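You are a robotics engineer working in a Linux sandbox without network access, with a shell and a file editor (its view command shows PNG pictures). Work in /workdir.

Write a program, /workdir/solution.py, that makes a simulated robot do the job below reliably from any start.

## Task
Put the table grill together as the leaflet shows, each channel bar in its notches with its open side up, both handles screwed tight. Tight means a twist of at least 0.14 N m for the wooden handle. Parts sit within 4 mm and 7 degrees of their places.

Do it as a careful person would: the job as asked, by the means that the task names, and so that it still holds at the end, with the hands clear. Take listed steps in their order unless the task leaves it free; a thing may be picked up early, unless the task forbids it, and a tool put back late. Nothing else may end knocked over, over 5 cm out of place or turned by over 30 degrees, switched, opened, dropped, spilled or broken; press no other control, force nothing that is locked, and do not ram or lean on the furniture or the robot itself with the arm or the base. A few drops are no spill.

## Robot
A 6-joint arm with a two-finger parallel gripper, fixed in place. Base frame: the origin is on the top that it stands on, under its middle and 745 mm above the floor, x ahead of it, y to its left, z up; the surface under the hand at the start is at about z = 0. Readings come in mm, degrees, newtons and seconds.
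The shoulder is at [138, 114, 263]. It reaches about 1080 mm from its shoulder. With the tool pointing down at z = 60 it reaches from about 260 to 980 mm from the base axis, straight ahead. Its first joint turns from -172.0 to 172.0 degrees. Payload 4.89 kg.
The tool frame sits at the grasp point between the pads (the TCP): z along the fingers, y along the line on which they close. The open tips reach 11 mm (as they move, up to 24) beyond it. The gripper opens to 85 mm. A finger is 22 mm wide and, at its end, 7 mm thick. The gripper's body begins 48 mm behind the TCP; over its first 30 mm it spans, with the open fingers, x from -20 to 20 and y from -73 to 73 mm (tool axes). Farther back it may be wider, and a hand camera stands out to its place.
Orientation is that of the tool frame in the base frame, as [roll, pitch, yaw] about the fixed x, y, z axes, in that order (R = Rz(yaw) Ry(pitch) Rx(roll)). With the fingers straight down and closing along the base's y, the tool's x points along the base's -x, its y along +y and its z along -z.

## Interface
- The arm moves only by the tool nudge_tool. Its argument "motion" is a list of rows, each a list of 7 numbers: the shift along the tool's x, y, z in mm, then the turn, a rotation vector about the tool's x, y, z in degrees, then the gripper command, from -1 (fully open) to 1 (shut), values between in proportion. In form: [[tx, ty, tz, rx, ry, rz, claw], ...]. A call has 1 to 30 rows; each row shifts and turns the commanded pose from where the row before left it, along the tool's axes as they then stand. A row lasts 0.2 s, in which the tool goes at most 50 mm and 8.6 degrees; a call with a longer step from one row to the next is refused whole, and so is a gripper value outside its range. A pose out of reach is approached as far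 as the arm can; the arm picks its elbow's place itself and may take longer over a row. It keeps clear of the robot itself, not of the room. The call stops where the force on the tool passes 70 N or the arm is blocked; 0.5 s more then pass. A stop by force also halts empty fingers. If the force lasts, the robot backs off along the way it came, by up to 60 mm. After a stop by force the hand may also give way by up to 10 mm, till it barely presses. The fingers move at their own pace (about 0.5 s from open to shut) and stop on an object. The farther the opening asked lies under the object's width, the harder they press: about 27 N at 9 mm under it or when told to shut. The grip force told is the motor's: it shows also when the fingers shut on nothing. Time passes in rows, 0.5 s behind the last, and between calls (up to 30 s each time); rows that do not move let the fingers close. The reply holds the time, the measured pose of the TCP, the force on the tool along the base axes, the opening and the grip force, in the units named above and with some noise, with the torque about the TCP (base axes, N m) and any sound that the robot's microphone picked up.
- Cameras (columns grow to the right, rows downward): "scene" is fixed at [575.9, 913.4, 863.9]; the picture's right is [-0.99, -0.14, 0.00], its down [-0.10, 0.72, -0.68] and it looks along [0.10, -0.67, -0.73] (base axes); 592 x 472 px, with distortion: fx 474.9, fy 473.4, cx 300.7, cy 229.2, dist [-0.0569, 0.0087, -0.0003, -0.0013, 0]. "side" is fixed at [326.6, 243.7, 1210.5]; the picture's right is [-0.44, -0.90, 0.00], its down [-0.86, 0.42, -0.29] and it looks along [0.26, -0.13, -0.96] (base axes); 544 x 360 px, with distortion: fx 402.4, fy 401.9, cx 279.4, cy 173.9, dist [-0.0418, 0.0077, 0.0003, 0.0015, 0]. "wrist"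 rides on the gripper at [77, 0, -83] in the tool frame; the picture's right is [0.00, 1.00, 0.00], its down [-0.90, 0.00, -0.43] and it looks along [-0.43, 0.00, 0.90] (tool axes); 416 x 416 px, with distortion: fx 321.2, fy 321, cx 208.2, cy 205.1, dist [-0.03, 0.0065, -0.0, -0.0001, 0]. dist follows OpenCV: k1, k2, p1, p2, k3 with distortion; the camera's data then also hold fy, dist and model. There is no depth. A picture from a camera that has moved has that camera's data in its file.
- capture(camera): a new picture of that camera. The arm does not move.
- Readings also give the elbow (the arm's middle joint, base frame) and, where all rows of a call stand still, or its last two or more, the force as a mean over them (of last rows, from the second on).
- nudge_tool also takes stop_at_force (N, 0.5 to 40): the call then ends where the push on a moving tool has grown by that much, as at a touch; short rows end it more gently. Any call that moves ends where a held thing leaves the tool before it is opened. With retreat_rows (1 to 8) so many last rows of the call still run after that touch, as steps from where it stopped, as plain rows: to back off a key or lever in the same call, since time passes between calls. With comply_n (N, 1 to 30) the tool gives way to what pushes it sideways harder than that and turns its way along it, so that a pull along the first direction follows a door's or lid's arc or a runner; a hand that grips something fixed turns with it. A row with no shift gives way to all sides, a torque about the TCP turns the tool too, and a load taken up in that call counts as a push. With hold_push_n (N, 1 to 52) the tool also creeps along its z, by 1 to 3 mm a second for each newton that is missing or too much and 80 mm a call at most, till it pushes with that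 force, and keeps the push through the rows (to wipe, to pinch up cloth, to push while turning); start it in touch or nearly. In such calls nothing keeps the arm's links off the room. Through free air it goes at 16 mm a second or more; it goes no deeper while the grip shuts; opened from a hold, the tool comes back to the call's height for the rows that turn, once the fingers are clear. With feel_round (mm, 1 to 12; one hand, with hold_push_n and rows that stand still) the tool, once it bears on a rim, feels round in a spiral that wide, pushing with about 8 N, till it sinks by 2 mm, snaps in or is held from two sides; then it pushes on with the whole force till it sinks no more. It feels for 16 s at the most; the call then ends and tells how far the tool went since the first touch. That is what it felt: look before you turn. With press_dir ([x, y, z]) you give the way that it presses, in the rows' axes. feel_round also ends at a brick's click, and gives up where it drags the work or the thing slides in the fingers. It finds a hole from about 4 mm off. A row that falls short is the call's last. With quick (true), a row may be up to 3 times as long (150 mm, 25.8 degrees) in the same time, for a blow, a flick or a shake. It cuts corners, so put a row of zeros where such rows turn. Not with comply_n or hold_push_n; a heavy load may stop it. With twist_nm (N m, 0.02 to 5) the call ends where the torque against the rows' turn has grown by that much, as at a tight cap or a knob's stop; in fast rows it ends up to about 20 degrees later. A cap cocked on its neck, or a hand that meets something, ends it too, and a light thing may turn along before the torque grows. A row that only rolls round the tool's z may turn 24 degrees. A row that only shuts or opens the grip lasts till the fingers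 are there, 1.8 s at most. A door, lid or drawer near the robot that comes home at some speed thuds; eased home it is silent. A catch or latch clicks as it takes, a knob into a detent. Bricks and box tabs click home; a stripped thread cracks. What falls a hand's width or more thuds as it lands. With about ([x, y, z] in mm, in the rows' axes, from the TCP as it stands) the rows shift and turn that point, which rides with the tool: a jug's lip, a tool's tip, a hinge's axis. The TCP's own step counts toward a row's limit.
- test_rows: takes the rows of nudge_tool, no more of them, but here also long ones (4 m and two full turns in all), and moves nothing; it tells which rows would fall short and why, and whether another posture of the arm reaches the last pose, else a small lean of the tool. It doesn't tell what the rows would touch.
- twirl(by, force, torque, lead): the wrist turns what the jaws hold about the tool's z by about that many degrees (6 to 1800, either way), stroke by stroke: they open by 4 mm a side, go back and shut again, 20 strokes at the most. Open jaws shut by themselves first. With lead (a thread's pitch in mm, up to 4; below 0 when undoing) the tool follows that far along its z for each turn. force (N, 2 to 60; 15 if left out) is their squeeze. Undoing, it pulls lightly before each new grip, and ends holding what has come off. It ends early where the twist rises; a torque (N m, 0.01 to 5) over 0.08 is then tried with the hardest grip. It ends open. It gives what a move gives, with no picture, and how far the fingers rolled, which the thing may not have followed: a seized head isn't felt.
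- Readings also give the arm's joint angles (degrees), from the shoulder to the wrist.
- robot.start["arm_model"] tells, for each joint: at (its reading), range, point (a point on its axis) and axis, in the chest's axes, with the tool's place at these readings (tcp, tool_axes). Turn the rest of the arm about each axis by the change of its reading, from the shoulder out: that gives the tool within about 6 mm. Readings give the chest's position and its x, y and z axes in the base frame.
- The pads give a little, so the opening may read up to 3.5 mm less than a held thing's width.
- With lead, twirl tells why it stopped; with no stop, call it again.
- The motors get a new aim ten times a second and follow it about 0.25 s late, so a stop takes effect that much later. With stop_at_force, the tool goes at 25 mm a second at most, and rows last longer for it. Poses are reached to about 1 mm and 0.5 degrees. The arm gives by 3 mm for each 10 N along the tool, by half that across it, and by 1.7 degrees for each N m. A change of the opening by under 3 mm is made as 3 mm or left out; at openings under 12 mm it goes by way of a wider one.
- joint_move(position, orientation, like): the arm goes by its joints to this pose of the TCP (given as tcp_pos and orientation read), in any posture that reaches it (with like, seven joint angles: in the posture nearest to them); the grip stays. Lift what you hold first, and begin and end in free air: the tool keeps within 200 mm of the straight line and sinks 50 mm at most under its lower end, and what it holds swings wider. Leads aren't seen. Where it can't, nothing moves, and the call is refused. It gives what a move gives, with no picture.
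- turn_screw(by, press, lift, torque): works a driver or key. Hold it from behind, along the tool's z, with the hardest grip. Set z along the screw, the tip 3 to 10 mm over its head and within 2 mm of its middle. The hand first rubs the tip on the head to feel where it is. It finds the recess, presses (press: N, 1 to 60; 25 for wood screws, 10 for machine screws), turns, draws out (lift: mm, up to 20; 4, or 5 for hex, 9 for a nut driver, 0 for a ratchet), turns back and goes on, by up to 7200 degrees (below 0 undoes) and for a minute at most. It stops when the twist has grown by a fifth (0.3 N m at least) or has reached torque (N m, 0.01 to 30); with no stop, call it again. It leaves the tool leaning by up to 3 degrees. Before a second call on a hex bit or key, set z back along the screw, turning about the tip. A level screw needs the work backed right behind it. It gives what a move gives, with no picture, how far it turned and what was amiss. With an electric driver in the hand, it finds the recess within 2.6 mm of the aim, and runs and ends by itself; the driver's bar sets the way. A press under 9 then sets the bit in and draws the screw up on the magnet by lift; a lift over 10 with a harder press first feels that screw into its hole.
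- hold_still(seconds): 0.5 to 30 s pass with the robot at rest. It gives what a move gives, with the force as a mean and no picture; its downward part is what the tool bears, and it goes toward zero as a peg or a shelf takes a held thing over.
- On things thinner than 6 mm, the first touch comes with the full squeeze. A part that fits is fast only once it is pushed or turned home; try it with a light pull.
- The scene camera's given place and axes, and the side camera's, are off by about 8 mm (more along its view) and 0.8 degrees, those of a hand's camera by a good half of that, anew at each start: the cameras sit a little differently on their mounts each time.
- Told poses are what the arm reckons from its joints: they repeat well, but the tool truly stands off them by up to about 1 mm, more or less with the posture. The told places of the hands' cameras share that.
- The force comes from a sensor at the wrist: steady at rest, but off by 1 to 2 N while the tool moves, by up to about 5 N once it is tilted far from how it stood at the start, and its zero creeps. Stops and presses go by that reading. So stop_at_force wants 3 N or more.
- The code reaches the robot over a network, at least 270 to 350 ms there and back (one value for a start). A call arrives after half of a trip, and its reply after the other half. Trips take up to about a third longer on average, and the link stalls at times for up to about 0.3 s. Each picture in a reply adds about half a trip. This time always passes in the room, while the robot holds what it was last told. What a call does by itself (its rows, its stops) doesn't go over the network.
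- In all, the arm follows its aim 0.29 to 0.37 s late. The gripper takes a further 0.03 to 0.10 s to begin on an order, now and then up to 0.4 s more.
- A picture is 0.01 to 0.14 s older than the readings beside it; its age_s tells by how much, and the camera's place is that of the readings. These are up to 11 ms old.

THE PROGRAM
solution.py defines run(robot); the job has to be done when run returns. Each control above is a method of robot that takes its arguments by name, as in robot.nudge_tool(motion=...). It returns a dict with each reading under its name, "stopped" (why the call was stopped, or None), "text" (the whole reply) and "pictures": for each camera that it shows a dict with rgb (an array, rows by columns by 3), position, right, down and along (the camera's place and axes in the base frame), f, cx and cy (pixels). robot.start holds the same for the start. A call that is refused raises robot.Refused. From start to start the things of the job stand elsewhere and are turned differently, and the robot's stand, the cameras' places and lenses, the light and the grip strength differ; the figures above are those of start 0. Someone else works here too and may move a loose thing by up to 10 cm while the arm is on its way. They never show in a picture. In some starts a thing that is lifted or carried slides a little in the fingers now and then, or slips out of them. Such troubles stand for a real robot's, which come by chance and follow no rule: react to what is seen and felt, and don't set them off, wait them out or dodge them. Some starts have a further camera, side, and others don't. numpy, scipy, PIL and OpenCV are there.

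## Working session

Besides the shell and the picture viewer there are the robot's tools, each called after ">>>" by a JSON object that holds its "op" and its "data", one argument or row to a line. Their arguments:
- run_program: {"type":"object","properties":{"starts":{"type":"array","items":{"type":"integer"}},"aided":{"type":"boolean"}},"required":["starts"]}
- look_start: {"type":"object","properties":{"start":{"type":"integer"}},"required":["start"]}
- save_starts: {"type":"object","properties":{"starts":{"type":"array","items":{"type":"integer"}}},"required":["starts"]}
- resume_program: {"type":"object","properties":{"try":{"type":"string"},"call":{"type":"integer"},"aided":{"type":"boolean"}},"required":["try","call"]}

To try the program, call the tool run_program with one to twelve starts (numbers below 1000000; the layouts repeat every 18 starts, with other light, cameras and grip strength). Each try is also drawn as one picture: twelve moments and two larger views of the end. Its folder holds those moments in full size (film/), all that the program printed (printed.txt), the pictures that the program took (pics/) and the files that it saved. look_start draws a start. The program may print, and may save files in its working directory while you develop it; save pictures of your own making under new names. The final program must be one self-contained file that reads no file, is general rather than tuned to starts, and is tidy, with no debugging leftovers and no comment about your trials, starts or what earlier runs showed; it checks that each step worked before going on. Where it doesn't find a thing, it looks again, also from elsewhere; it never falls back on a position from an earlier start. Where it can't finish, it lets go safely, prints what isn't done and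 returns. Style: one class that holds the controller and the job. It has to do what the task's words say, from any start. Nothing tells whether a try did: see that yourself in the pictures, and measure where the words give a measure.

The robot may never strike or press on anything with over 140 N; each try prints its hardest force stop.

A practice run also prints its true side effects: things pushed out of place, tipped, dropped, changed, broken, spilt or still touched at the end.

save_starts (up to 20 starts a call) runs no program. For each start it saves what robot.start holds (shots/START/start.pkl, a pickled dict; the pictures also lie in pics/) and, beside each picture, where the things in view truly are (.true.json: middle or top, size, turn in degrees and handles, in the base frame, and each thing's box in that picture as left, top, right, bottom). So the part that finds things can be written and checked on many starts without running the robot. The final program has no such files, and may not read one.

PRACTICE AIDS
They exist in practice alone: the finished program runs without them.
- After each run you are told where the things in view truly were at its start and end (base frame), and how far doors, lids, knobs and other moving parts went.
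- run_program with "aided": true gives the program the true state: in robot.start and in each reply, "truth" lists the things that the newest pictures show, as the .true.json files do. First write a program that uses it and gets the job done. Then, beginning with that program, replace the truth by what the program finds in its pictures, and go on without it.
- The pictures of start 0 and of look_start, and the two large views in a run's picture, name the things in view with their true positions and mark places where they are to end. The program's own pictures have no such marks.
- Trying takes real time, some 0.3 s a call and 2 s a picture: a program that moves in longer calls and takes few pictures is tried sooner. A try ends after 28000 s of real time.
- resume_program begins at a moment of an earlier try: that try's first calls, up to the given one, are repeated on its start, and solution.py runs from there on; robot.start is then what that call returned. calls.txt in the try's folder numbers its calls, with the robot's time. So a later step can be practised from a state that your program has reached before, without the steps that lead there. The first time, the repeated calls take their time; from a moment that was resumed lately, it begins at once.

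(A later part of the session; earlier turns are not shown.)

>>> {"op": "run_program", "data": {
  "starts": [2,3,4,5,6,9,11,13,16,18],
  "aided": true
}}

```text
start 2: the program ran to its end; ended at 240 s after 161 calls; force stops 0; side effects: none; picture: runs/020_start2/film.png
truly, at the start (base frame, mm): table grill firebox middle [400.0, -330.0, 51.0], turned -180.0 degrees; ember pan middle [-77.0, -440.0, 21.0], turned 170.0 degrees; grease gutter middle [402.0, -57.0, 9.0], turned -92.0 degrees; notched rail middle [167.0, -413.0, 26.0], turned -92.0 degrees; notched rail middle [125.0, -411.0, 26.0], turned -92.0 degrees; wind shield middle [83.0, -409.0, 49.0], turned -92.0 degrees; channel bar middle [662.0, -128.0, 8.0], turned -24.0 degrees; channel bar middle [785.0, -309.0, 8.0], turned -102.0 degrees; channel bar middle [543.0, -537.0, 8.0], turned 92.0 degrees; channel bar middle [703.0, -383.0, 8.0], turned -98.0 degrees; channel bar middle [754.0, -435.0, 8.0], turned -90.0 degrees; channel bar middle [695.0, -486.0, 8.0], turned 80.0 degrees; channel bar middle [666.0, -701.0, 8.0], turned 78.0 degrees; channel bar middle [783.0, -583.0, 8.0], turned -96.0 degrees; wooden handle middle [505.0, -152.0, 14.0], turned -130.0 degrees; wooden handle middle [377.0, -497.0, 14.0], turned 146.0 degrees
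truly, at the end (base frame, mm): table grill firebox middle [400.0, -330.0, 51.0], turned -180.0 degrees; ember pan middle [-77.0, -440.0, 21.0], turned 170.0 degrees; grease gutter middle [402.0, -57.0, 9.0], turned -92.0 degrees; notched rail middle [167.0, -411.0, 26.0], turned -92.0 degrees; notched rail middle [399.0, -295.0, 87.0], turned 0.0 degrees; wind shield middle [82.0, -431.0, 49.0], turned -92.0 degrees; channel bar middle [662.0, -128.0, 8.0], turned -24.0 degrees; channel bar middle [785.0, -309.0, 8.0], turned -102.0 degrees; channel bar middle [543.0, -537.0, 8.0], turned 92.0 degrees; channel bar middle [703.0, -383.0, 8.0], turned -98.0 degrees; channel bar middle [754.0, -435.0, 8.0], turned -90.0 degrees; channel bar middle [695.0, -486.0, 8.0], turned 80.0 degrees; channel bar middle [666.0, -701.0, 8.0], turned 78.0 degrees; channel bar middle [783.0, -583.0, 8.0], turned -96.0 degrees; wooden handle middle [505.0, -152.0, 14.0], turned -130.0 degrees; wooden handle middle [377.0, -497.0, 14.0], turned 146.0 degrees
dropped rail 112 0 p 25 [('notche', [0.0, -42.0, 26.0], 0, 0), ('wind s', [0.0, 42.0, 49.0], 0, 0)]
dropped shield 189 0 p 30 [('notche', [1.0, -43.0, 26.0], 0, 0), ('wind s', [-21.0, 41.0, 49.0], 0, 0)]

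start 3: the program ran to its end; ended at 229 s after 150 calls; force stops 0; side effects: none; picture: runs/020_start3/film.png
truly, at the start (base frame, mm): table grill firebox middle [487.0, -324.0, 51.0], turned 178.0 degrees; ember pan middle [-6.0, -400.0, 21.0], turned 165.0 degrees; grease gutter middle [362.0, -49.0, 9.0], turned 171.0 degrees; notched rail middle [242.0, -390.0, 26.0], turned -87.0 degrees; notched rail middle [200.0, -392.0, 26.0], turned -87.0 degrees; wind shield middle [159.0, -394.0, 49.0], turned -87.0 degrees; channel bar middle [915.0, -203.0, 8.0], turned 140.0 degrees; channel bar middle [724.0, -363.0, 8.0], turned 177.0 degrees; channel bar middle [836.0, -340.0, 8.0], turned -83.0 degrees; channel bar middle [861.0, -394.0, 8.0], turned -83.0 degrees; channel bar middle [845.0, -448.0, 8.0], turned -81.0 degrees; channel bar middle [554.0, -529.0, 8.0], turned 135.0 degrees; channel bar middle [780.0, -643.0, 8.0], turned 99.0 degrees; channel bar middle [866.0, -540.0, 8.0], turned 96.0 degrees; wooden handle middle [740.0, -116.0, 14.0], turned 177.0 degrees; wooden handle middle [381.0, -531.0, 14.0], turned 22.0 degrees
truly, at the end (base frame, mm): table grill firebox middle [487.0, -324.0, 51.0], turned 178.0 degrees; ember pan middle [-6.0, -400.0, 21.0], turned 165.0 degrees; grease gutter middle [362.0, -49.0, 9.0], turned 171.0 degrees; notched rail middle [243.0, -390.0, 26.0], turned -87.0 degrees; notched rail middle [201.0, -392.0, 26.0], turned -87.0 degrees; wind shield middle [159.0, -392.0, 49.0], turned -87.0 degrees; channel bar middle [915.0, -203.0, 8.0], turned 140.0 degrees; channel bar middle [724.0, -363.0, 8.0], turned 177.0 degrees; channel bar middle [836.0, -340.0, 8.0], turned -83.0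 degrees; channel bar middle [861.0, -394.0, 8.0], turned -83.0 degrees; channel bar middle [845.0, -448.0, 8.0], turned -81.0 degrees; channel bar middle [554.0, -529.0, 8.0], turned 135.0 degrees; channel bar middle [780.0, -643.0, 8.0], turned 99.0 degrees; channel bar middle [866.0, -540.0, 8.0], turned 96.0 degrees; wooden handle middle [740.0, -116.0, 14.0], turned 177.0 degrees; wooden handle middle [381.0, -531.0, 14.0], turned 22.0 degrees
ex rail ValueError('The truth value of an array with more than one e
dropped rail 101 0 p 22 [('notche', [1.0, -42.0, 26.0], 1, 0), ('notche', [1.0, -0.0, 26.0], 1, 0), ('wind s', [1.0, 42.0, 49.0], 1, 0)]
dropped shield 106 0 p 27 [('notche', [1.0, -42.0, 26.0], -1, 0), ('notche', [1.0, -0.0, 26.0], -1, 0), ('wind s', [4.0, 42.0, 49.0], -1, 0)]

start 4: the program ran to its end; ended at 262 s after 162 calls; force stops 0; side effects: none; picture: runs/020_start4/film.png
truly, at the start (base frame, mm): table grill firebox middle [550.0, -280.0, 51.0], turned -180.0 degrees; ember pan middle [81.0, -362.0, 21.0], turned -50.0 degrees; grease gutter middle [605.0, -2.0, 9.0], turned 133.0 degrees; notched rail middle [314.0, -319.0, 26.0], turned -93.0 degrees; notched rail middle [272.0, -317.0, 26.0], turned -93.0 degrees; wind shield middle [230.0, -315.0, 49.0], turned -93.0 degrees; channel bar middle [895.0, -215.0, 8.0], turned -90.0 degrees; channel bar middle [638.0, -501.0, 8.0], turned -177.0 degrees; channel bar middle [882.0, -285.0, 8.0], turned 88.0 degrees; channel bar middle [825.0, 4.0, 8.0], turned 163.0 degrees; channel bar middle [934.0, -342.0, 8.0], turned 82.0 degrees; channel bar middle [758.0, -509.0, 8.0], turned 94.0 degrees; channel bar middle [925.0, -416.0, 8.0], turned -92.0 degrees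; channel bar middle [954.0, -549.0, 8.0], turned -167.0 degrees; wooden handle middle [745.0, -106.0, 14.0], turned -97.0 degrees; wooden handle middle [426.0, -30.0, 14.0], turned 37.0 degrees
truly, at the end (base frame, mm): table grill firebox middle [550.0, -280.0, 51.0], turned -180.0 degrees; ember pan middle [81.0, -362.0, 21.0], turned -50.0 degrees; grease gutter middle [605.0, -2.0, 9.0], turned 133.0 degrees; notched rail middle [549.0, -340.0, 92.0], turned 0.0 degrees; notched rail middle [550.0, -245.0, 87.0], turned 0.0 degrees; wind shield middle [236.0, -316.0, 49.0], turned -93.0 degrees; channel bar middle [895.0, -215.0, 8.0], turned -90.0 degrees; channel bar middle [638.0, -501.0, 8.0], turned -177.0 degrees; channel bar middle [882.0, -285.0, 8.0], turned 88.0 degrees; channel bar middle [825.0, 4.0, 8.0], turned 163.0 degrees; channel bar middle [934.0, -342.0, 8.0], turned 82.0 degrees; channel bar middle [758.0, -509.0, 8.0], turned 94.0 degrees; channel bar middle [925.0, -416.0, 8.0], turned -92.0 degrees; channel bar middle [954.0, -549.0, 8.0], turned -167.0 degrees; wooden handle middle [745.0, -106.0, 14.0], turned -97.0 degrees; wooden handle middle [426.0, -30.0, 14.0], turned 37.0 degrees
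dropped shield 70 0 p 30 [('wind s', [-1.0, 36.0, 49.0], -1, 3)]

start 5: the program ran to its end; ended at 226 s after 149 calls; force stops 0; side effects: none; picture: runs/020_start5/film.png
truly, at the start (base frame, mm): table grill firebox middle [350.0, -510.0, 51.0], turned -85.0 degrees; ember pan middle [301.0, -919.0, 21.0], turned 0.0 degrees; grease gutter middle [59.0, -437.0, 9.0], turned -55.0 degrees; notched rail middle [395.0, -746.0, 26.0], turned 0.0 degrees; notched rail middle [395.0, -788.0, 26.0], turned 0.0 degrees; wind shield middle [395.0, -830.0, 49.0], turned 0.0 degrees; channel bar middle [295.0, -181.0, 8.0], turned 6.0 degrees; channel bar middle [421.0, -163.0, 8.0], turned 19.0 degrees; channel bar middle [232.0, -115.0, 8.0], turned -167.0 degrees; channel bar middle [474.0, -280.0, 8.0], turned -92.0 degrees; channel bar middle [338.0, -189.0, 8.0], turned -179.0 degrees; channel bar middle [485.0, -155.0, 8.0], turned 0.0 degrees; channel bar middle [643.0, -113.0, 8.0], turned -99.0 degrees; channel bar middle [660.0, -308.0, 8.0], turned -176.0 degrees; wooden handle middle [156.0, -251.0, 14.0], turned -41.0 degrees; wooden handle middle [99.0, -838.0, 14.0], turned -144.0 degrees
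truly, at the end (base frame, mm): table grill firebox middle [350.0, -510.0, 51.0], turned -85.0 degrees; ember pan middle [300.0, -920.0, 21.0], turned 0.0 degrees; grease gutter middle [59.0, -437.0, 9.0], turned -55.0 degrees; notched rail middle [315.0, -513.0, 87.0], turned -85.0 degrees; notched rail middle [395.0, -788.0, 26.0], turned 0.0 degrees; wind shield middle [394.0, -874.0, 25.0], turned 1.0 degrees; channel bar middle [295.0, -181.0, 8.0], turned 6.0 degrees; channel bar middle [421.0, -163.0, 8.0], turned 19.0 degrees; channel bar middle [232.0, -115.0, 8.0], turned -167.0 degrees; channel bar middle [474.0, -280.0, 8.0], turned -92.0 degrees; channel bar middle [338.0, -189.0, 8.0], turned -179.0 degrees; channel bar middle [485.0, -155.0, 8.0], turned 0.0 degrees; channel bar middle [643.0, -113.0, 8.0], turned -99.0 degrees; channel bar middle [660.0, -308.0, 8.0], turned -176.0 degrees; wooden handle middle [156.0, -251.0, 14.0], turned -41.0 degrees; wooden handle middle [99.0, -838.0, 14.0], turned -144.0 degrees
ex rail ValueError('The truth value of an array with more than one e
dropped shield 194 0 p 27 [('notche', [1.0, -0.0, 26.0], 0, 0), ('wind s', [2.0, 86.0, 25.0], 1, 92)]

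start 6: the program ran to its end; ended at 239 s after 160 calls; force stops 0; side effects: none; picture: runs/020_start6/film.png
truly, at the start (base frame, mm): table grill firebox middle [497.0, -319.0, 51.0], turned 179.0 degrees; ember pan middle [33.0, -347.0, 21.0], turned -90.0 degrees; grease gutter middle [481.0, -163.0, 9.0], turned -180.0 degrees; notched rail middle [260.0, -399.0, 26.0], turned -94.0 degrees; notched rail middle [218.0, -396.0, 26.0], turned -94.0 degrees; wind shield middle [176.0, -393.0, 49.0], turned -94.0 degrees; channel bar middle [806.0, -274.0, 8.0], turned 118.0 degrees; channel bar middle [788.0, -114.0, 8.0], turned 109.0 degrees; channel bar middle [722.0, -671.0, 8.0], turned -71.0 degrees; channel bar middle [938.0, -247.0, 8.0], turned -166.0 degrees; channel bar middle [887.0, -395.0, 8.0], turned -101.0 degrees; channel bar middle [805.0, -446.0, 8.0], turned 91.0 degrees; channel bar middle [568.0, -551.0, 8.0], turned 23.0 degrees; channel bar middle [710.0, -553.0, 8.0], turned -74.0 degrees; wooden handle middle [753.0, -379.0, 14.0], turned -76.0 degrees; wooden handle middle [441.0, -77.0, 14.0], turned 130.0 degrees
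truly, at the end (base frame, mm): table grill firebox middle [497.0, -319.0, 51.0], turned 179.0 degrees; ember pan middle [33.0, -347.0, 21.0], turned -90.0 degrees; grease gutter middle [481.0, -163.0, 9.0], turned -180.0 degrees; notched rail middle [259.0, -392.0, 26.0], turned -94.0 degrees; notched rail middle [498.0, -285.0, 87.0], turned 0.0 degrees; wind shield middle [174.0, -394.0, 49.0], turned -94.0 degrees; channel bar middle [806.0, -274.0, 8.0], turned 118.0 degrees; channel bar middle [788.0, -114.0, 8.0], turned 109.0 degrees; channel bar middle [722.0, -671.0, 8.0], turned -71.0 degrees; channel bar middle [938.0, -247.0, 8.0], turned -166.0 degrees; channel bar middle [887.0, -395.0, 8.0], turned -101.0 degrees; channel bar middle [805.0, -446.0, 8.0], turned 91.0 degrees; channel bar middle [568.0, -551.0, 8.0], turned 23.0 degrees; channel bar middle [710.0, -553.0, 8.0], turned -74.0 degrees; wooden handle middle [753.0, -379.0, 14.0], turned -76.0 degrees; wooden handle middle [441.0, -77.0, 14.0], turned 130.0 degrees
dropped rail 94 8 p 25 [('notche', [7.0, -42.0, 26.0], 0, 0), ('wind s', [-0.0, 42.0, 49.0], 0, 0)]
dropped shield 165 0 p 30 [('notche', [7.0, -42.0, 26.0], 0, 0), ('wind s', [-1.0, 42.0, 49.0], 0, 0)]

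start 9: the program ran to its end; ended at 244 s after 160 calls; force stops 0; side effects: none; picture: runs/020_start9/film.png
truly, at the start (base frame, mm): table grill firebox middle [400.0, -330.0, 51.0], turned -180.0 degrees; ember pan middle [-63.0, -356.0, 21.0], turned -68.0 degrees; grease gutter middle [494.0, -43.0, 9.0], turned -9.0 degrees; notched rail middle [172.0, -393.0, 26.0], turned -90.0 degrees; notched rail middle [130.0, -394.0, 26.0], turned -90.0 degrees; wind shield middle [88.0, -394.0, 49.0], turned -90.0 degrees; channel bar middle [846.0, -151.0, 8.0], turned 170.0 degrees; channel bar middle [724.0, -264.0, 8.0], turned -70.0 degrees; channel bar middle [732.0, -332.0, 8.0], turned -87.0 degrees; channel bar middle [755.0, -390.0, 8.0], turned -80.0 degrees; channel bar middle [745.0, -441.0, 8.0], turned -90.0 degrees; channel bar middle [757.0, -485.0, 8.0], turned -89.0 degrees; channel bar middle [744.0, -647.0, 8.0], turned 158.0 degrees; channel bar middle [495.0, -630.0, 8.0], turned 124.0 degrees; wooden handle middle [309.0, -165.0, 14.0], turned -98.0 degrees; wooden handle middle [426.0, -134.0, 14.0], turned 98.0 degrees
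truly, at the end (base frame, mm): table grill firebox middle [400.0, -330.0, 51.0], turned -180.0 degrees; ember pan middle [-63.0, -356.0, 21.0], turned -68.0 degrees; grease gutter middle [494.0, -43.0, 9.0], turned -9.0 degrees; notched rail middle [175.0, -386.0, 26.0], turned -87.0 degrees; notched rail middle [399.0, -295.0, 87.0], turned 0.0 degrees; wind shield middle [93.0, -396.0, 49.0], turned -87.0 degrees; channel bar middle [846.0, -151.0, 8.0], turned 170.0 degrees; channel bar middle [724.0, -264.0, 8.0], turned -70.0 degrees; channel bar middle [732.0, -332.0, 8.0], turned -87.0 degrees; channel bar middle [755.0, -390.0, 8.0], turned -80.0 degrees; channel bar middle [745.0, -441.0, 8.0], turned -90.0 degrees; channel bar middle [757.0, -485.0, 8.0], turned -89.0 degrees; channel bar middle [744.0, -647.0, 8.0], turned 158.0 degrees; channel bar middle [495.0, -630.0, 8.0], turned 124.0 degrees; wooden handle middle [309.0, -165.0, 14.0], turned -98.0 degrees; wooden handle middle [426.0, -134.0, 14.0], turned 98.0 degrees
dropped rail 89 8 p 25 [('notche', [8.0, -42.0, 26.0], 0, 0), ('wind s', [1.0, 43.0, 49.0], -1, 0)]
dropped shield 150 0 p 30 [('notche', [7.0, -44.0, 26.0], 2, 0), ('wind s', [-2.0, 38.0, 49.0], 2, 3)]

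start 11: the program ran to its end; ended at 250 s after 163 calls; force stops 1, the hardest at 70 N; side effects: none; picture: runs/020_start11/film.png
truly, at the start (base frame, mm): table grill firebox middle [547.0, 154.0, 51.0], turned -136.0 degrees; ember pan middle [293.0, -206.0, 21.0], turned -38.0 degrees; grease gutter middle [336.0, 362.0, 9.0], turned 133.0 degrees; notched rail middle [388.0, -29.0, 26.0], turned -45.0 degrees; notched rail middle [359.0, -59.0, 26.0], turned -45.0 degrees; wind shield middle [329.0, -88.0, 49.0], turned -45.0 degrees; channel bar middle [820.0, 325.0, 8.0], turned -50.0 degrees; channel bar middle [709.0, 444.0, 8.0], turned -47.0 degrees; channel bar middle [515.0, 506.0, 8.0], turned 69.0 degrees; channel bar middle [811.0, 390.0, 8.0], turned -40.0 degrees; channel bar middle [751.0, 401.0, 8.0], turned -43.0 degrees; channel bar middle [924.0, 288.0, 8.0], turned 157.0 degrees; channel bar middle [755.0, 88.0, 8.0], turned -74.0 degrees; channel bar middle [1005.0, 183.0, 8.0], turned -173.0 degrees; wooden handle middle [609.0, 536.0, 14.0], turned 89.0 degrees; wooden handle middle [224.0, 226.0, 14.0], turned 163.0 degrees
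truly, at the end (base frame, mm): table grill firebox middle [547.0, 154.0, 51.0], turned -136.0 degrees; ember pan middle [293.0, -206.0, 21.0], turned -38.0 degrees; grease gutter middle [336.0, 362.0, 9.0], turned 133.0 degrees; notched rail middle [588.0, 111.0, 92.0], turned 44.0 degrees; notched rail middle [523.0, 180.0, 87.0], turned 44.0 degrees; wind shield middle [325.0, -84.0, 49.0], turned -44.0 degrees; channel bar middle [820.0, 325.0, 8.0], turned -50.0 degrees; channel bar middle [709.0, 444.0, 8.0], turned -47.0 degrees; channel bar middle [515.0, 506.0, 8.0], turned 69.0 degrees; channel bar middle [811.0, 390.0, 8.0], turned -40.0 degrees; channel bar middle [751.0, 401.0, 8.0], turned -43.0 degrees; channel bar middle [924.0, 288.0, 8.0], turned 157.0 degrees; channel bar middle [755.0, 88.0, 8.0], turned -74.0 degrees; channel bar middle [1005.0, 183.0, 8.0], turned -173.0 degrees; wooden handle middle [609.0, 536.0, 14.0], turned 89.0 degrees; wooden handle middle [224.0, 226.0, 14.0], turned 163.0 degrees
part of the table was not seen: the arm did not arrive: stopped in row 10: the force on the tool passed its limit at 70 N (the readings are from after the stop); the commanded pose is now the measured one
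dropped shield 120 8 p 29 [('wind s', [6.0, 42.0, 49.0], 0, 0)]

start 13: the program ran to its end; ended at 241 s after 164 calls; force stops 0; side effects: none; picture: runs/020_start13/film.png
truly, at the start (base frame, mm): table grill firebox middle [444.0, -351.0, 51.0], turned -180.0 degrees; ember pan middle [-8.0, -344.0, 21.0], turned -74.0 degrees; grease gutter middle [359.0, -183.0, 9.0], turned -173.0 degrees; notched rail middle [207.0, -414.0, 26.0], turned -97.0 degrees; notched rail middle [165.0, -409.0, 26.0], turned -97.0 degrees; wind shield middle [124.0, -404.0, 49.0], turned -97.0 degrees; channel bar middle [825.0, -316.0, 8.0], turned 122.0 degrees; channel bar middle [668.0, -120.0, 8.0], turned 57.0 degrees; channel bar middle [684.0, -289.0, 8.0], turned 14.0 degrees; channel bar middle [884.0, -521.0, 8.0], turned -78.0 degrees; channel bar middle [740.0, -445.0, 8.0], turned -107.0 degrees; channel bar middle [695.0, -710.0, 8.0], turned -130.0 degrees; channel bar middle [576.0, -553.0, 8.0], turned 88.0 degrees; channel bar middle [833.0, -589.0, 8.0], turned -81.0 degrees; wooden handle middle [486.0, -98.0, 14.0], turned 101.0 degrees; wooden handle middle [376.0, -20.0, 14.0], turned 73.0 degrees
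truly, at the end (base frame, mm): table grill firebox middle [444.0, -351.0, 51.0], turned -180.0 degrees; ember pan middle [-8.0, -344.0, 21.0], turned -74.0 degrees; grease gutter middle [359.0, -183.0, 9.0], turned -173.0 degrees; notched rail middle [206.0, -415.0, 26.0], turned -99.0 degrees; notched rail middle [444.0, -317.0, 87.0], turned 0.0 degrees; wind shield middle [125.0, -393.0, 49.0], turned -99.0 degrees; channel bar middle [825.0, -316.0, 8.0], turned 122.0 degrees; channel bar middle [668.0, -120.0, 8.0], turned 57.0 degrees; channel bar middle [684.0, -289.0, 8.0], turned 14.0 degrees; channel bar middle [884.0, -521.0, 8.0], turned -78.0 degrees; channel bar middle [740.0, -445.0, 8.0], turned -107.0 degrees; channel bar middle [695.0, -710.0, 8.0], turned -130.0 degrees; channel bar middle [576.0, -553.0, 8.0], turned 88.0 degrees; channel bar middle [833.0, -589.0, 8.0], turned -81.0 degrees; wooden handle middle [486.0, -98.0, 14.0], turned 101.0 degrees; wooden handle middle [376.0, -20.0, 14.0], turned 73.0 degrees
dropped rail 170 0 p 25 [('notche', [1.0, -44.0, 26.0], -1, 0), ('wind s', [1.0, 40.0, 49.0], -1, 0)]
dropped shield 126 8 p 30 [('notche', [-2.0, -40.0, 26.0], -2, 0), ('wind s', [10.0, 43.0, 49.0], -2, 0)]

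start 16: the program ran to its end; ended at 268 s after 164 calls; force stops 0; side effects: none; picture: runs/020_start16/film.png
truly, at the start (base frame, mm): table grill firebox middle [513.0, 45.0, 51.0], turned -135.0 degrees; ember pan middle [248.0, -338.0, 21.0], turned -20.0 degrees; grease gutter middle [293.0, 229.0, 9.0], turned 38.0 degrees; notched rail middle [384.0, -159.0, 26.0], turned -40.0 degrees; notched rail middle [357.0, -191.0, 26.0], turned -40.0 degrees; wind shield middle [330.0, -223.0, 49.0], turned -40.0 degrees; channel bar middle [736.0, 256.0, 8.0], turned -170.0 degrees; channel bar middle [684.0, 18.0, 8.0], turned -48.0 degrees; channel bar middle [577.0, 443.0, 8.0], turned -45.0 degrees; channel bar middle [928.0, 73.0, 8.0], turned 115.0 degrees; channel bar middle [791.0, -84.0, 8.0], turned 107.0 degrees; channel bar middle [876.0, 138.0, 8.0], turned -57.0 degrees; channel bar middle [918.0, 273.0, 8.0], turned -37.0 degrees; channel bar middle [737.0, 4.0, 8.0], turned 130.0 degrees; wooden handle middle [854.0, 360.0, 14.0], turned -64.0 degrees; wooden handle middle [385.0, 177.0, 14.0], turned 142.0 degrees
truly, at the end (base frame, mm): table grill firebox middle [513.0, 45.0, 51.0], turned -135.0 degrees; ember pan middle [248.0, -338.0, 21.0], turned -20.0 degrees; grease gutter middle [293.0, 229.0, 9.0], turned 38.0 degrees; notched rail middle [381.0, -156.0, 26.0], turned -39.0 degrees; notched rail middle [489.0, 71.0, 87.0], turned 45.0 degrees; wind shield middle [323.0, -217.0, 49.0], turned -38.0 degrees; channel bar middle [736.0, 256.0, 8.0], turned -170.0 degrees; channel bar middle [684.0, 18.0, 8.0], turned -48.0 degrees; channel bar middle [577.0, 443.0, 8.0], turned -45.0 degrees; channel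 bar middle [928.0, 73.0, 8.0], turned 115.0 degrees; channel bar middle [791.0, -84.0, 8.0], turned 107.0 degrees; channel bar middle [876.0, 138.0, 8.0], turned -57.0 degrees; channel bar middle [918.0, 273.0, 8.0], turned -37.0 degrees; channel bar middle [737.0, 4.0, 8.0], turned 130.0 degrees; wooden handle middle [854.0, 360.0, 14.0], turned -64.0 degrees; wooden handle middle [385.0, 177.0, 14.0], turned 142.0 degrees
dropped rail 52 8 p 25 [('notche', [4.0, -42.0, 26.0], 0, 0), ('wind s', [-1.0, 42.0, 49.0], 0, 0)]
dropped shield 111 8 p 30 [('notche', [1.0, -41.0, 26.0], -1, 0), ('wind s', [9.0, 43.0, 49.0], 0, 0)]

start 18: the program ran to its end; ended at 213 s after 146 calls; force stops 0; side effects: none; picture: runs/020_start18/film.png
truly, at the start (base frame, mm): table grill firebox middle [585.0, 119.0, 51.0], turned -140.0 degrees; ember pan middle [299.0, -302.0, 21.0], turned -53.0 degrees; grease gutter middle [484.0, 251.0, 9.0], turned -135.0 degrees; notched rail middle [415.0, -76.0, 26.0], turned -47.0 degrees; notched rail middle [384.0, -105.0, 26.0], turned -47.0 degrees; wind shield middle [354.0, -134.0, 49.0], turned -47.0 degrees; channel bar middle [741.0, 475.0, 8.0], turned -174.0 degrees; channel bar middle [487.0, 451.0, 8.0], turned -105.0 degrees; channel bar middle [854.0, 391.0, 8.0], turned -53.0 degrees; channel bar middle [923.0, 193.0, 8.0], turned -34.0 degrees; channel bar middle [817.0, 33.0, 8.0], turned 122.0 degrees; channel bar middle [914.0, 336.0, 8.0], turned -61.0 degrees; channel bar middle [1073.0, 282.0, 8.0], turned -144.0 degrees; channel bar middle [1046.0, 120.0, 8.0], turned 129.0 degrees; wooden handle middle [412.0, 349.0, 14.0], turned -63.0 degrees; wooden handle middle [305.0, 161.0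, 14.0], turned -160.0 degrees
truly, at the end (base frame, mm): table grill firebox middle [585.0, 119.0, 51.0], turned -140.0 degrees; ember pan middle [299.0, -302.0, 21.0], turned -53.0 degrees; grease gutter middle [484.0, 251.0, 9.0], turned -135.0 degrees; notched rail middle [416.0, -77.0, 26.0], turned -47.0 degrees; notched rail middle [383.0, -102.0, 26.0], turned -47.0 degrees; wind shield middle [355.0, -134.0, 49.0], turned -47.0 degrees; channel bar middle [741.0, 475.0, 8.0], turned -174.0 degrees; channel bar middle [487.0, 451.0, 8.0], turned -105.0 degrees; channel bar middle [854.0, 391.0, 8.0], turned -53.0 degrees; channel bar middle [923.0, 193.0, 8.0], turned -34.0 degrees; channel bar middle [817.0, 33.0, 8.0], turned 122.0 degrees; channel bar middle [914.0, 336.0, 8.0], turned -61.0 degrees; channel bar middle [1073.0, 282.0, 8.0], turned -144.0 degrees; channel bar middle [1046.0, 120.0, 8.0], turned 129.0 degrees; wooden handle middle [412.0, 349.0, 14.0], turned -63.0 degrees; wooden handle middle [305.0, 161.0, 14.0], turned -160.0 degrees
ex rail ValueError('The truth value of an array with more than one e
dropped rail 61 0 p 22 [('notche', [-1.0, -41.0, 26.0], 0, 0), ('notche', [4.0, -0.0, 26.0], 0, 0), ('wind s', [-1.0, 43.0, 49.0], -1, 0)]
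dropped shield 157 0 p 27 [('notche', [-2.0, -40.0, 26.0], -1, 0), ('notche', [3.0, 1.0, 26.0], -1, 0), ('wind s', [-1.0, 43.0, 49.0], -1, 0)]
```

```bash
cd /workdir && ls && wc -l src/* && cat build.sh && ls runs | tail -20
```

```text
build.sh
dev
kin0.py
main.py
mont.py
pics
runs
shots
solution.py
src
start0
summ.py
v
  125 src/a_head.py
   75 src/a_kin.py
   51 src/b_class.py
  105 src/b_kit.py
  200 src/c_vision.py
   76 src/d_room.py
  160 src/e_motion.py
  369 src/f_job.py
 1161 total
#!/bin/bash
# usage: build.sh [dev tail file]
cd /workdir; cat src/a_head.py src/a_kin.py src/b_kit.py src/b_class.py src/c_vision.py src/d_room.py src/e_motion.py src/f_job.py > main.py
cat main.py "$@" > solution.py; python3 -c "import solution"
019_start14
019_start15
019_start16
019_start17
019_start2
019_start3
019_start5
019_start6
019_start7
019_start9
020_start11
020_start13
020_start16
020_start18
020_start2
020_start3
020_start4
020_start5
020_start6
020_start9
```

```bash
cd /workdir && cat src/a_head.py src/a_kin.py src/b_kit.py src/b_class.py
```

```text
"""Puts the table grill together in the leaflet's order.

The parts are found by colour and placed by fitting their edges in the hand camera's pictures.
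Lengths are in mm and angles in degrees. A pose is a 4 x 4 matrix in the base frame. A part's own
frame has its origin under its middle, x along its length and z up.
"""

from contextlib import suppress
from functools import lru_cache, partial
from itertools import accumulate, pairwise, product
from types import SimpleNamespace

import cv2
import numpy as np
from numpy.linalg import inv, norm
from scipy.ndimage import gaussian_filter1d
from scipy.spatial.transform import Rotation


# ---------------------------------------------------------------------------------------- geometry

def frame(x=0.0, y=0.0, z=0.0, rx=0.0, ry=0.0, rz=0.0):
    """The pose with this position and this roll, pitch and yaw; arrays give as many poses."""
    values = np.stack(np.broadcast_arrays(x, y, z, rx, ry, rz), -1)
    rows = values.reshape(-1, 6)
    poses = np.tile(np.eye(4), (len(rows), 1, 1))
    poses[:, :3, :3] = Rotation.from_euler("xyz", rows[:, 3:], degrees=True).as_matrix()
    poses[:, :3, 3] = rows[:, :3]
    return poses.reshape(*values.shape[:-1], 4, 4)


def steps(start, end):
    """The shift and the rotation vector from one pose to another, in the first one's axes."""
    change = inv(start) @ end
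    return np.r_[change[:3, 3], Rotation.from_matrix(change[:3, :3]).as_rotvec(degrees=True)]


def stepped(start, step):
    """The pose that a shift and a rotation vector lead to."""
    change = np.eye(4)
    change[:3] = np.c_[Rotation.from_rotvec(step[3:], degrees=True).as_matrix(), step[:3]]
    return start @ change


def apply(pose, points):
    """Points given in a pose's frame, in the frame that the pose is given in."""
    return points @ np.swapaxes(pose[..., :3, :3], -1, -2) + pose[..., None, :3, 3]


def raised(pose, height):
    return frame(z=height) @ pose


def heading(pose):
    return np.degrees(np.arctan2(pose[1, 0], pose[0, 0]))


def distance(first, second):
    return norm(first[..., :3, 3] - second[..., :3, 3], axis=-1)


def combinations(*choices):
    """One array for each list of choices; together they run through every combination."""
    return np.array(list(product(*choices)), float).T


def ramp(value, low, high):
    return np.clip((value - low) / (high - low), 0, 1)


# A shape is a union of boxes, each a matrix that maps the cube with these corners onto the box.
CUBE = np.array(list(product((-1.0, 1.0), repeat=3)))


def box(x0, x1, y0, y1, z0, z1):
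    middle = frame((x0 + x1) / 2, (y0 + y1) / 2, (z0 + z1) / 2)
    return middle @ np.diag([(x1 - x0) / 2, (y1 - y0) / 2, (z1 - z0) / 2, 1])


def slab(start, end, depth, width):
    """A box whose upper face runs between two (x, z) points."""
    dx, dz = np.subtract(end, start)
    slope = frame(start[0], 0, start[1], ry=-np.degrees(np.arctan2(dz, dx)))
    return slope @ box(0, np.hypot(dx, dz), -width / 2, width / 2, -depth, 0)


def pairs(*boxes):
    """The boxes and their mirror images along x."""
    return [np.diag([side, 1, 1, 1]) @ one for one in boxes for side in (1, -1)]


def tray(length, width, wall, height):
    x, y = length / 2, width / 2
    return [box(-x, x, -y, y, 0, wall), *pairs(box(x - wall, x, -y, y, 0, height)),
            box(-x, x, y - wall, y, 0, height), box(-x, x, -y, wall - y, 0, height)]


def distance_to(shape, points):
    """The signed distance of points from a shape."""
    excess = (abs(apply(inv(shape), points)) - 1) * norm(shape[:, None, :3, :3], axis=2)
    return (norm(np.maximum(excess, 0), axis=-1) + np.minimum(excess.max(-1), 0)).min(0)


def hidden_by(shape, eye, points):
    """Which points lie behind a shape as seen from the eye."""
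    eyes = apply(inv(shape), eye[None])
    rays = apply(inv(shape), points) - eyes + 1e-9
    limit = 1 - 0.25 / norm(shape[:, None, :3, :3], axis=2)
    near, far = (-limit - eyes) / rays, (limit - eyes) / rays
    enter, leave = np.minimum(near, far).max(-1), np.maximum(near, far).min(-1)
    return ((enter < leave) & (enter < 1) & (leave > 0)).any(0)


def creases(shape, spacing):
    """Points along a shape's edges, and the edges' directions there."""
    points, directions = [], []
    for one, turn, (a, b) in product(shape, range(3), CUBE[:4, 1:]):
        along, first, second = np.roll(one[:3, :3].T, turn, axis=0)
        count = int(np.ceil(2 * norm(along) / spacing))
        line = one[:3, 3] + a * first + b * second + np.outer((2 * np.arange(count) + 1) / count - 1, along)
        around = [0.1 * (i * first / norm(first) + j * second / norm(second)) for i, j in CUBE[:4, 1:]]
        filled = sum(distance_to(shape, line + side) < 0 for side in around)
        points.append(line[filled % 2 == 1])
        directions.append(np.tile(along / norm(along), (len(points[-1]), 1)))
    return np.vstack(points), np.vstack(directions)


# ----------------------------------------------------------------------------------------- the arm

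UPPER_ARM, FOREARM, OFFSET, WRIST, HAND = 425.0, 392.0, 134.0, 100.0, 242.0
JOINT_LIMITS = np.array([[-108, -35, 14, -60, 20, -172], [108, 105, 157.5, 265, 150, 172]])
JOINT_COMFORT = np.array([[-92, -8, 35, 40, 50, -150], [85, 90, 146, 200, 130, 150]])
JOINT_SWEEP = np.array([16, 14, 9, 6, 5, 3])  # the farthest that anything moves for one degree


def links_for(joints, shoulder):
    """The frames along the arm at these joint angles; the last is the tool's."""
    swing, lean, elbow, pitch, side, roll = np.moveaxis(joints, -1, 0)
    return list(accumulate([frame(*shoulder, ry=lean, rz=swing), frame(z=UPPER_ARM, ry=elbow),
                            frame(z=FOREARM, ry=-pitch), frame(y=OFFSET), frame(x=WRIST, rx=-90 - side),
                            frame(z=HAND, rz=180 + roll)], np.matmul))


def joints_for(poses, shoulder):
    """The joint angles that give these tool poses with the elbow up; NaN where there are none."""
    x, _, z, tcp = np.moveaxis(poses[..., :3, :], -1, 0)
    wrist = tcp - HAND * z - shoulder
    with np.errstate(invalid="ignore", divide="ignore"):
        swing = np.arctan2(wrist[..., 1], wrist[..., 0]) - np.arcsin(OFFSET / norm(wrist[..., :2], axis=-1))
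        ahead = np.stack([np.cos(swing), np.sin(swing), 0 * swing], -1)
        left = np.cross([0, 0, 1], ahead)
        link = np.cross(z, left) / norm(np.cross(z, left), axis=-1, keepdims=True)
        out, up = np.vecdot(wrist - WRIST * link, ahead), (wrist - WRIST * link)[..., 2]
        elbow = np.arccos(np.minimum((out ** 2 + up ** 2 - UPPER_ARM ** 2 - FOREARM ** 2) / (2 * UPPER_ARM * FOREARM), 1))
        lean = np.arctan2(out, up) - np.arctan2(FOREARM * np.sin(elbow), UPPER_ARM + FOREARM * np.cos(elbow))
        pitch = lean + elbow + np.arctan2(link[..., 2], np.vecdot(link, ahead))
        roll = np.arctan2(np.vecdot(np.cross(x, link), z), -np.vecdot(x, link))
        return np.degrees(np.stack([swing, lean, elbow, pitch, np.arccos(np.vecdot(z, left)), roll], -1))


def strain(joints):
    """How near a posture is to the joints' limits: 0 when at ease, infinite beyond them."""
    shares = ((joints[..., None, :] - JOINT_COMFORT) / (JOINT_LIMITS - JOINT_COMFORT)).max(-2)
    return np.where(shares.max(-1) < 1, (np.maximum(shares, 0) ** 2).sum(-1), np.inf)


def tube(start, end, radius):
    """Points on a row of balls."""
    spokes = np.array([spoke for spoke in product(range(-2, 3), repeat=3) if 2 in np.abs(spoke)])
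    middles = np.linspace(start, end, 2 + int(norm(np.subtract(end, start)) / 40))
    return (middles[:, None] + radius * spokes / norm(spokes, axis=1, keepdims=True)).reshape(-1, 3)


# Points a safe way out from the elbow, the forearm and the three wrist links, each in its own frame.
LIMBS = [tube((0, 0, UPPER_ARM), (0, 150, UPPER_ARM), 65), tube((0, 7, 0), (0, 7, FOREARM), 50),
         tube((0, -30, 0), (0, OFFSET + 10, 0), 58), tube((-25, 0, 0), (WRIST + 28, 0, 0), 58),
         tube((0, 0, -32), (0, 0, 90), 58)]


def fingertip(gap):
    """How far the fingertips reach beyond the TCP."""
    return np.interp(gap, [16, 30, 50, 85], [24.3, 23.5, 20.8, 11.3])


def fingers(gap):
    """The shape of the two fingers in the tool frame: pads, their backs and the knuckles."""
    inner, tip = gap / 2, fingertip(gap)
    return frame(rz=90) @ np.array(pairs(
        box(inner, inner + 7.5, -11, 11, tip - 37.5, tip),
        box(inner + 7.5, inner + 13.5, -7.5, 7.5, tip - 55, tip - 9),
        slab((inner + 13.5, tip - 22), (inner + 24, tip - 48), 12, 15),
        slab((inner + 29, tip - 50), (max(inner + 30, 68), -72), 28, 35)))


@lru_cache
def hand_points(gap):
    """Points on the fingers, the gripper's body and the camera, in the tool frame."""
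    body = np.array([box(-24, 24, -48, 48, -78, -44), box(-40, 40, -44, 44, -140, -78),
                     box(-62, -40, -20, 20, -130, -80), box(40, 104, -19, 19, -126, -78)])
    return np.vstack([creases(fingers(gap), 5)[0], creases(body, 12)[0], *apply(fingers(gap), CUBE)])


# ----------------------------------------------------------------------------------------- the kit

# A "handle" lies on its side with its brass end towards +x; an "upright" is one stood on that end.
SHAPES = {kind: np.array(boxes) for kind, boxes in {
    "firebox": [
        box(-160, 160, -110, 110, 0, 17.5), box(-134, 134, -54, 84, 37, 41),
        box(-134, 134, -54, -50, 37, 68), box(-134, 134, 80, 84, 37, 68),
        *pairs(box(134, 138, -54, 105, 37, 78.3), box(134, 138, -104, -54, 62, 80),
               box(134, 138, -54, -37.6, 37, 101), box(134, 138, -32.4, 57.4, 37, 101),
               box(134, 138, 57.4, 105, 37, 83), box(134, 138, 62.6, 91.4, 37, 101),
               box(134, 138, 96.6, 105, 37, 101), box(138, 194, -3, 29, 61, 65), box(174, 182, 9, 17, 65, 76),
               box(97, 103, -106, -54, 61, 67.5), box(97, 103, -106, -100, 61, 77.5),
               box(97, 103, -66, -60, 61, 77.5))],
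    "rack": [box(-75, 75, -60, 60, 0, 8.5),
             *pairs(*[box(52, 68, max(y - 17.5, -60), min(y + 17.5, 60), 8.5, 23.5) for y in (-63, -21, 21, 63)])],
    "handle": [box(-27, 13, -14, 14, 0, 28), box(13, 27, -11.5, 11.5, 2.5, 25.5)],
    "upright": [box(-11.5, 11.5, -11.5, 11.5, 0, 14), box(-14, 14, -14, 14, 14, 54)],
    "pan": [*tray(230, 100, 2, 23), box(-20, 20, -3, 3, 0, 42)],
    "gutter": tray(267, 32, 3, 18),
    "rail": [box(-133.3, 133.3, -2, 2, 0, 8), box(-149, 149, -2, 2, 8, 24), *pairs(box(122, 149, -2, 2, 24, 34)),
             *[box(x - 6, x + 6, -2, 2, 24, 34) for x in range(-96, 97, 32)]],
    "shield": [box(-133.3, 133.3, -2, 2, 0, 8), box(-149, 149, -2, 2, 8, 50),
               *pairs(slab((0, 81), (80, 78), 40, 4), slab((80, 78), (135, 67.5), 40, 4),
                      slab((135, 67.5), (149, 50), 20, 4))],
    "bar": [box(-85, 85, -6.8, 6.8, 0, 1.7), box(-85, 85, 6.8, 8.5, 1.7, 16), box(-85, 85, -8.5, -6.8, 1.7, 16)],
}.items()}
EDGES = {kind: creases(shape, 4) for kind, shape in SHAPES.items()}
EXTENTS = {kind: apply(shape, CUBE).max((0, 1)) for kind, shape in SHAPES.items()}  # half length, half width, height
TURNS = {"firebox": [0], "rack": [0], "handle": [0], "upright": range(0, 360, 30)}  # others look alike end for end
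STAND_UP = frame(-14, 0, 27, ry=90)  # a handle's frame in that of the upright which it becomes
TIPPED = frame(z=11, rx=50)  # a bar that is set down like this falls onto its next side

# The leaflet's steps, each with its part's seat in the firebox's frame (y towards the back).
STEPS = [("right handle", "upright", frame(178, 13, 66)), ("left handle", "upright", frame(-178, 13, 66)),
         ("ember pan", "pan", frame(0, 15, 40.5)), ("grease gutter", "gutter", frame(0, -83, 67.5)),
         ("front rail", "rail", frame(0, -35, 70.3)), ("rear rail", "rail", frame(0, 60, 75)),
         ("wind shield", "shield", frame(0, 94, 75)),
         *[(f"channel bar {i + 1}", "bar", frame(32 * i - 112, 0, 96, ry=-2.8, rz=90)) for i in range(8)]]
RACK_SLOTS = [("rail", frame(0, -42, 8.5)), ("rail", frame(0, 0, 8.5)), ("shield", frame(0, 42, 8.5))]

# How each thing looks from above: (colour, height, x0, x1, y0, y1, weight). A negative weight marks
# a patch beside the thing, where that colour should be missing.
GREY, RED, WOOD, BRASS, TABLE = range(5)


def rim(colour, z, x, y, gap, width, weight):
    """Four patches round a rectangle."""
    return [(colour, z, *patch, weight / 4) for patch in (
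        (-x, x, y + gap, y + gap + width), (-x, x, -y - gap - width, -y - gap),
        (x + gap, x + gap + width, -y, y), (-x - gap - width, -x - gap, -y, y))]


LOOKS = {
    "firebox": [(GREY, 55, -130, 130, -48, 78, 0.4), (RED, 17, -158, 158, -108, -60, 0.4),
                (RED, 17, 140, 158, -108, 108, 0.1), (RED, 17, -158, -140, -108, 108, 0.1),
                *rim(RED, 17, 160, 110, 4, 20, -0.6), *rim(GREY, 17, 160, 110, 4, 40, -0.2)],
    "rack": [(WOOD, 12, -73, 73, -58, 34, 0.8), *rim(WOOD, 12, 75, 60, 3, 15, -0.8),
             (RED, 70, -140, 140, 38, 46, 0.4), (RED, 70, -140, 140, -46, -38, -0.2)],
    "pan": [(GREY, 12, -113, 113, -48, 48, 1), *rim(GREY, 12, 115, 50, 3, 15, -1)],
    "gutter": [(RED, 10, -132, 132, -15, 15, 1), *rim(RED, 10, 134, 16, 3, 12, -1.2)],
    "bar": [(GREY, 10, -84, 84, -7, 7, 1), *rim(GREY, 10, 85, 9, 2.5, 8, -1.3)],
    "handle": [(WOOD, 14, -26, 26, -12, 12, 0.8), (BRASS, 14, 14, 26, -10, 10, 0.2),
               (BRASS, 14, -26, 10, -10, 10, -0.2), *rim(WOOD, 14, 27, 14, 2, 8, -1)],
    "upright": [(WOOD, 50, -10, 10, -10, 10, 1), *rim(WOOD, 50, 10, 10, 5, 8, -1)],
}


def variants(kind, pose):
    """The poses in which a thing would lie just as it does in this one."""
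    return pose @ frame(rz=np.array(TURNS.get(kind, [0, 180])))


def grips(width, release, openings, lows, offsets=(0,), tilts=(0,), sides=(0,), skews=(0,), turns=(0, 180), cost=0.0):
    """Ways to take a thing across a width, with the fingertips' lowest corner at one of the lows.

    A positive tilt raises the camera. A hand that comes leaning to the side or skewed turns the thing
    square as it shuts, so its pose on the approach differs from the one in which it then holds."""
    ways = np.zeros(np.prod([len(c) for c in (openings, lows, offsets, tilts, sides, skews, turns)]), [
        ("approach", float, (4, 4)), ("hold", float, (4, 4)), ("width", float), ("opening", int),
        ("release", int), ("cost", float)]).view(np.recarray)
    opening, low, x, tilt, side, skew, turn = combinations(openings, lows, offsets, tilts, sides, skews, turns)
    aim = frame(z=low + 11 * abs(np.sin(np.radians(tilt))), ry=-tilt, rz=turn) @ frame(z=fingertip(width), rx=180)
    ways.approach, ways.hold = frame(x, rx=side, rz=skew) @ aim, frame(x) @ aim
    ways.width, ways.release = width, release
    ways.opening = opening + width / np.cos(np.radians(skew)) - width + 22 * abs(np.tan(np.radians(skew)))
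    ways.cost = (cost + ((x - offsets[0]) / 40) ** 2 + (side / 8) ** 2 + (skew / 12) ** 2
                 + abs(low - lows[0]) / 6 + abs(opening - openings[0]) / 8)
    return ways


TILTS = (0, -10, 10, -20, 20, -30, 30, 38, 45, 52, 58)
GRIPS = {kind: np.concatenate(ways).view(np.recarray) for kind, ways in {
    "handle": [grips(28, 46, (48, 40), (4,), tilts=(*TILTS, -35, 64), skews=(0, -15, 15, -30, 30)),
               grips(54, 62, (68,), (4,), tilts=TILTS, turns=(90, 270), cost=2)],
    "upright": [grips(28, 40, (50, 42), (20,), turns=range(0, 360, 30))],
    "pan": [grips(6, 18, (26,), (25,), tilts=TILTS, skews=(0, -15, 15, -30, 30)),
            grips(40, 50, (56,), (25,), tilts=TILTS, turns=(90, 270), cost=2)],
    "gutter": [grips(32, 39, (48, 42), (4,), (0, -25, 25, -50, 50), TILTS, skews=(0, -15, 15))],
    "rail": [grips(4, 13, (16, 13), (14, 17, 20, 22), (0,), TILTS, (0, -3, 3))],
    "shield": [grips(4, 14, (20,), (50,), (0,), TILTS)],
    "bar": [grips(17, 22, (32, 26), (9, 4), (0, -20, 20, -45, 45, -68, 68), TILTS, skews=(0, -12, 12, -24, 24, -35, 35)),
            grips(17, 22, (30,), (10,), (0, -35, 35, -68, 68), TILTS, (-16, 16), (0, -18, 18, -35, 35), cost=3)],
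}.items()}


# ----------------------------------------------------------------------------------------- the job

CELL, ROOM = 10, 1400  # the room's chart: the size of a cell, and how far it reaches from the shoulder
TALLEST = 280  # nothing on the table is taken to be higher
SWING = 20  # how far a held part may have turned between the pads
ATTEMPTS = 14
SURE = 0.6  # the least colour score that counts as a find
CLEAR_EDGES, SHARP_EDGES = 0.3, 0.38  # the agreement of edges that shows a thing, and that which leaves no doubt
HANDLES = ("handle", "upright")
DIRECT = {"upright": np.inf, "pan": np.inf, "gutter": 9, "rail": np.inf, "shield": np.inf, "bar": 7}


class GrillAssembly:
    """Holds what is known of the room, moves the arm and does the leaflet's steps.

    A thing has a kind, a pose, the base that it stands on (None for the table) and, once it is in
    place, its seat. A bar is upset if its open side is not up. A step that goes wrong raises RuntimeError."""

    def __init__(self, robot):
        self.robot, self.reading, self.failures = robot, robot.start, (RuntimeError, robot.Refused)
        self.shoulder = np.add(robot.start["chest position"], robot.start["arm_model"]["point"][0])
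        self.claw = 1 - 2 * min(self.gap(), 85) / 85
        self.mounts = {camera: np.eye(4) for camera in robot.start["pictures"]}
        self.camera = inv(self.tool()) @ self.pose_of(robot.start["pictures"]["wrist"])
        self.tints = {}
        self.floor = self.grid(self.shoulder, ROOM, CELL)
        self.table = self.leeway = self.heights = self.firebox = self.held = None
        self.things, self.mishaps = [], []
        self.lost, self.setbacks, self.random = True, 0, np.random.default_rng(0)

    def tool(self):
        return frame(*self.reading["tcp_pos"], *self.reading["orientation"])

    def gap(self):
        return self.reading["finger_gap"]

    def others(self, thing):
        return [other for other in self.things if other is not thing]

    def add(self, kind, pose, base=None):
        self.things.append(SimpleNamespace(kind=kind, pose=pose, base=base, home=None, seat=None, upset=False))
        return self.things[-1]

    def relocate(self, thing, pose):
        """Notes a thing's new pose; what stands on it goes along."""
        change = pose @ inv(thing.pose)
        for other in self.things:
            if other is thing or other.base is thing:
                other.pose = change @ other.pose
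```

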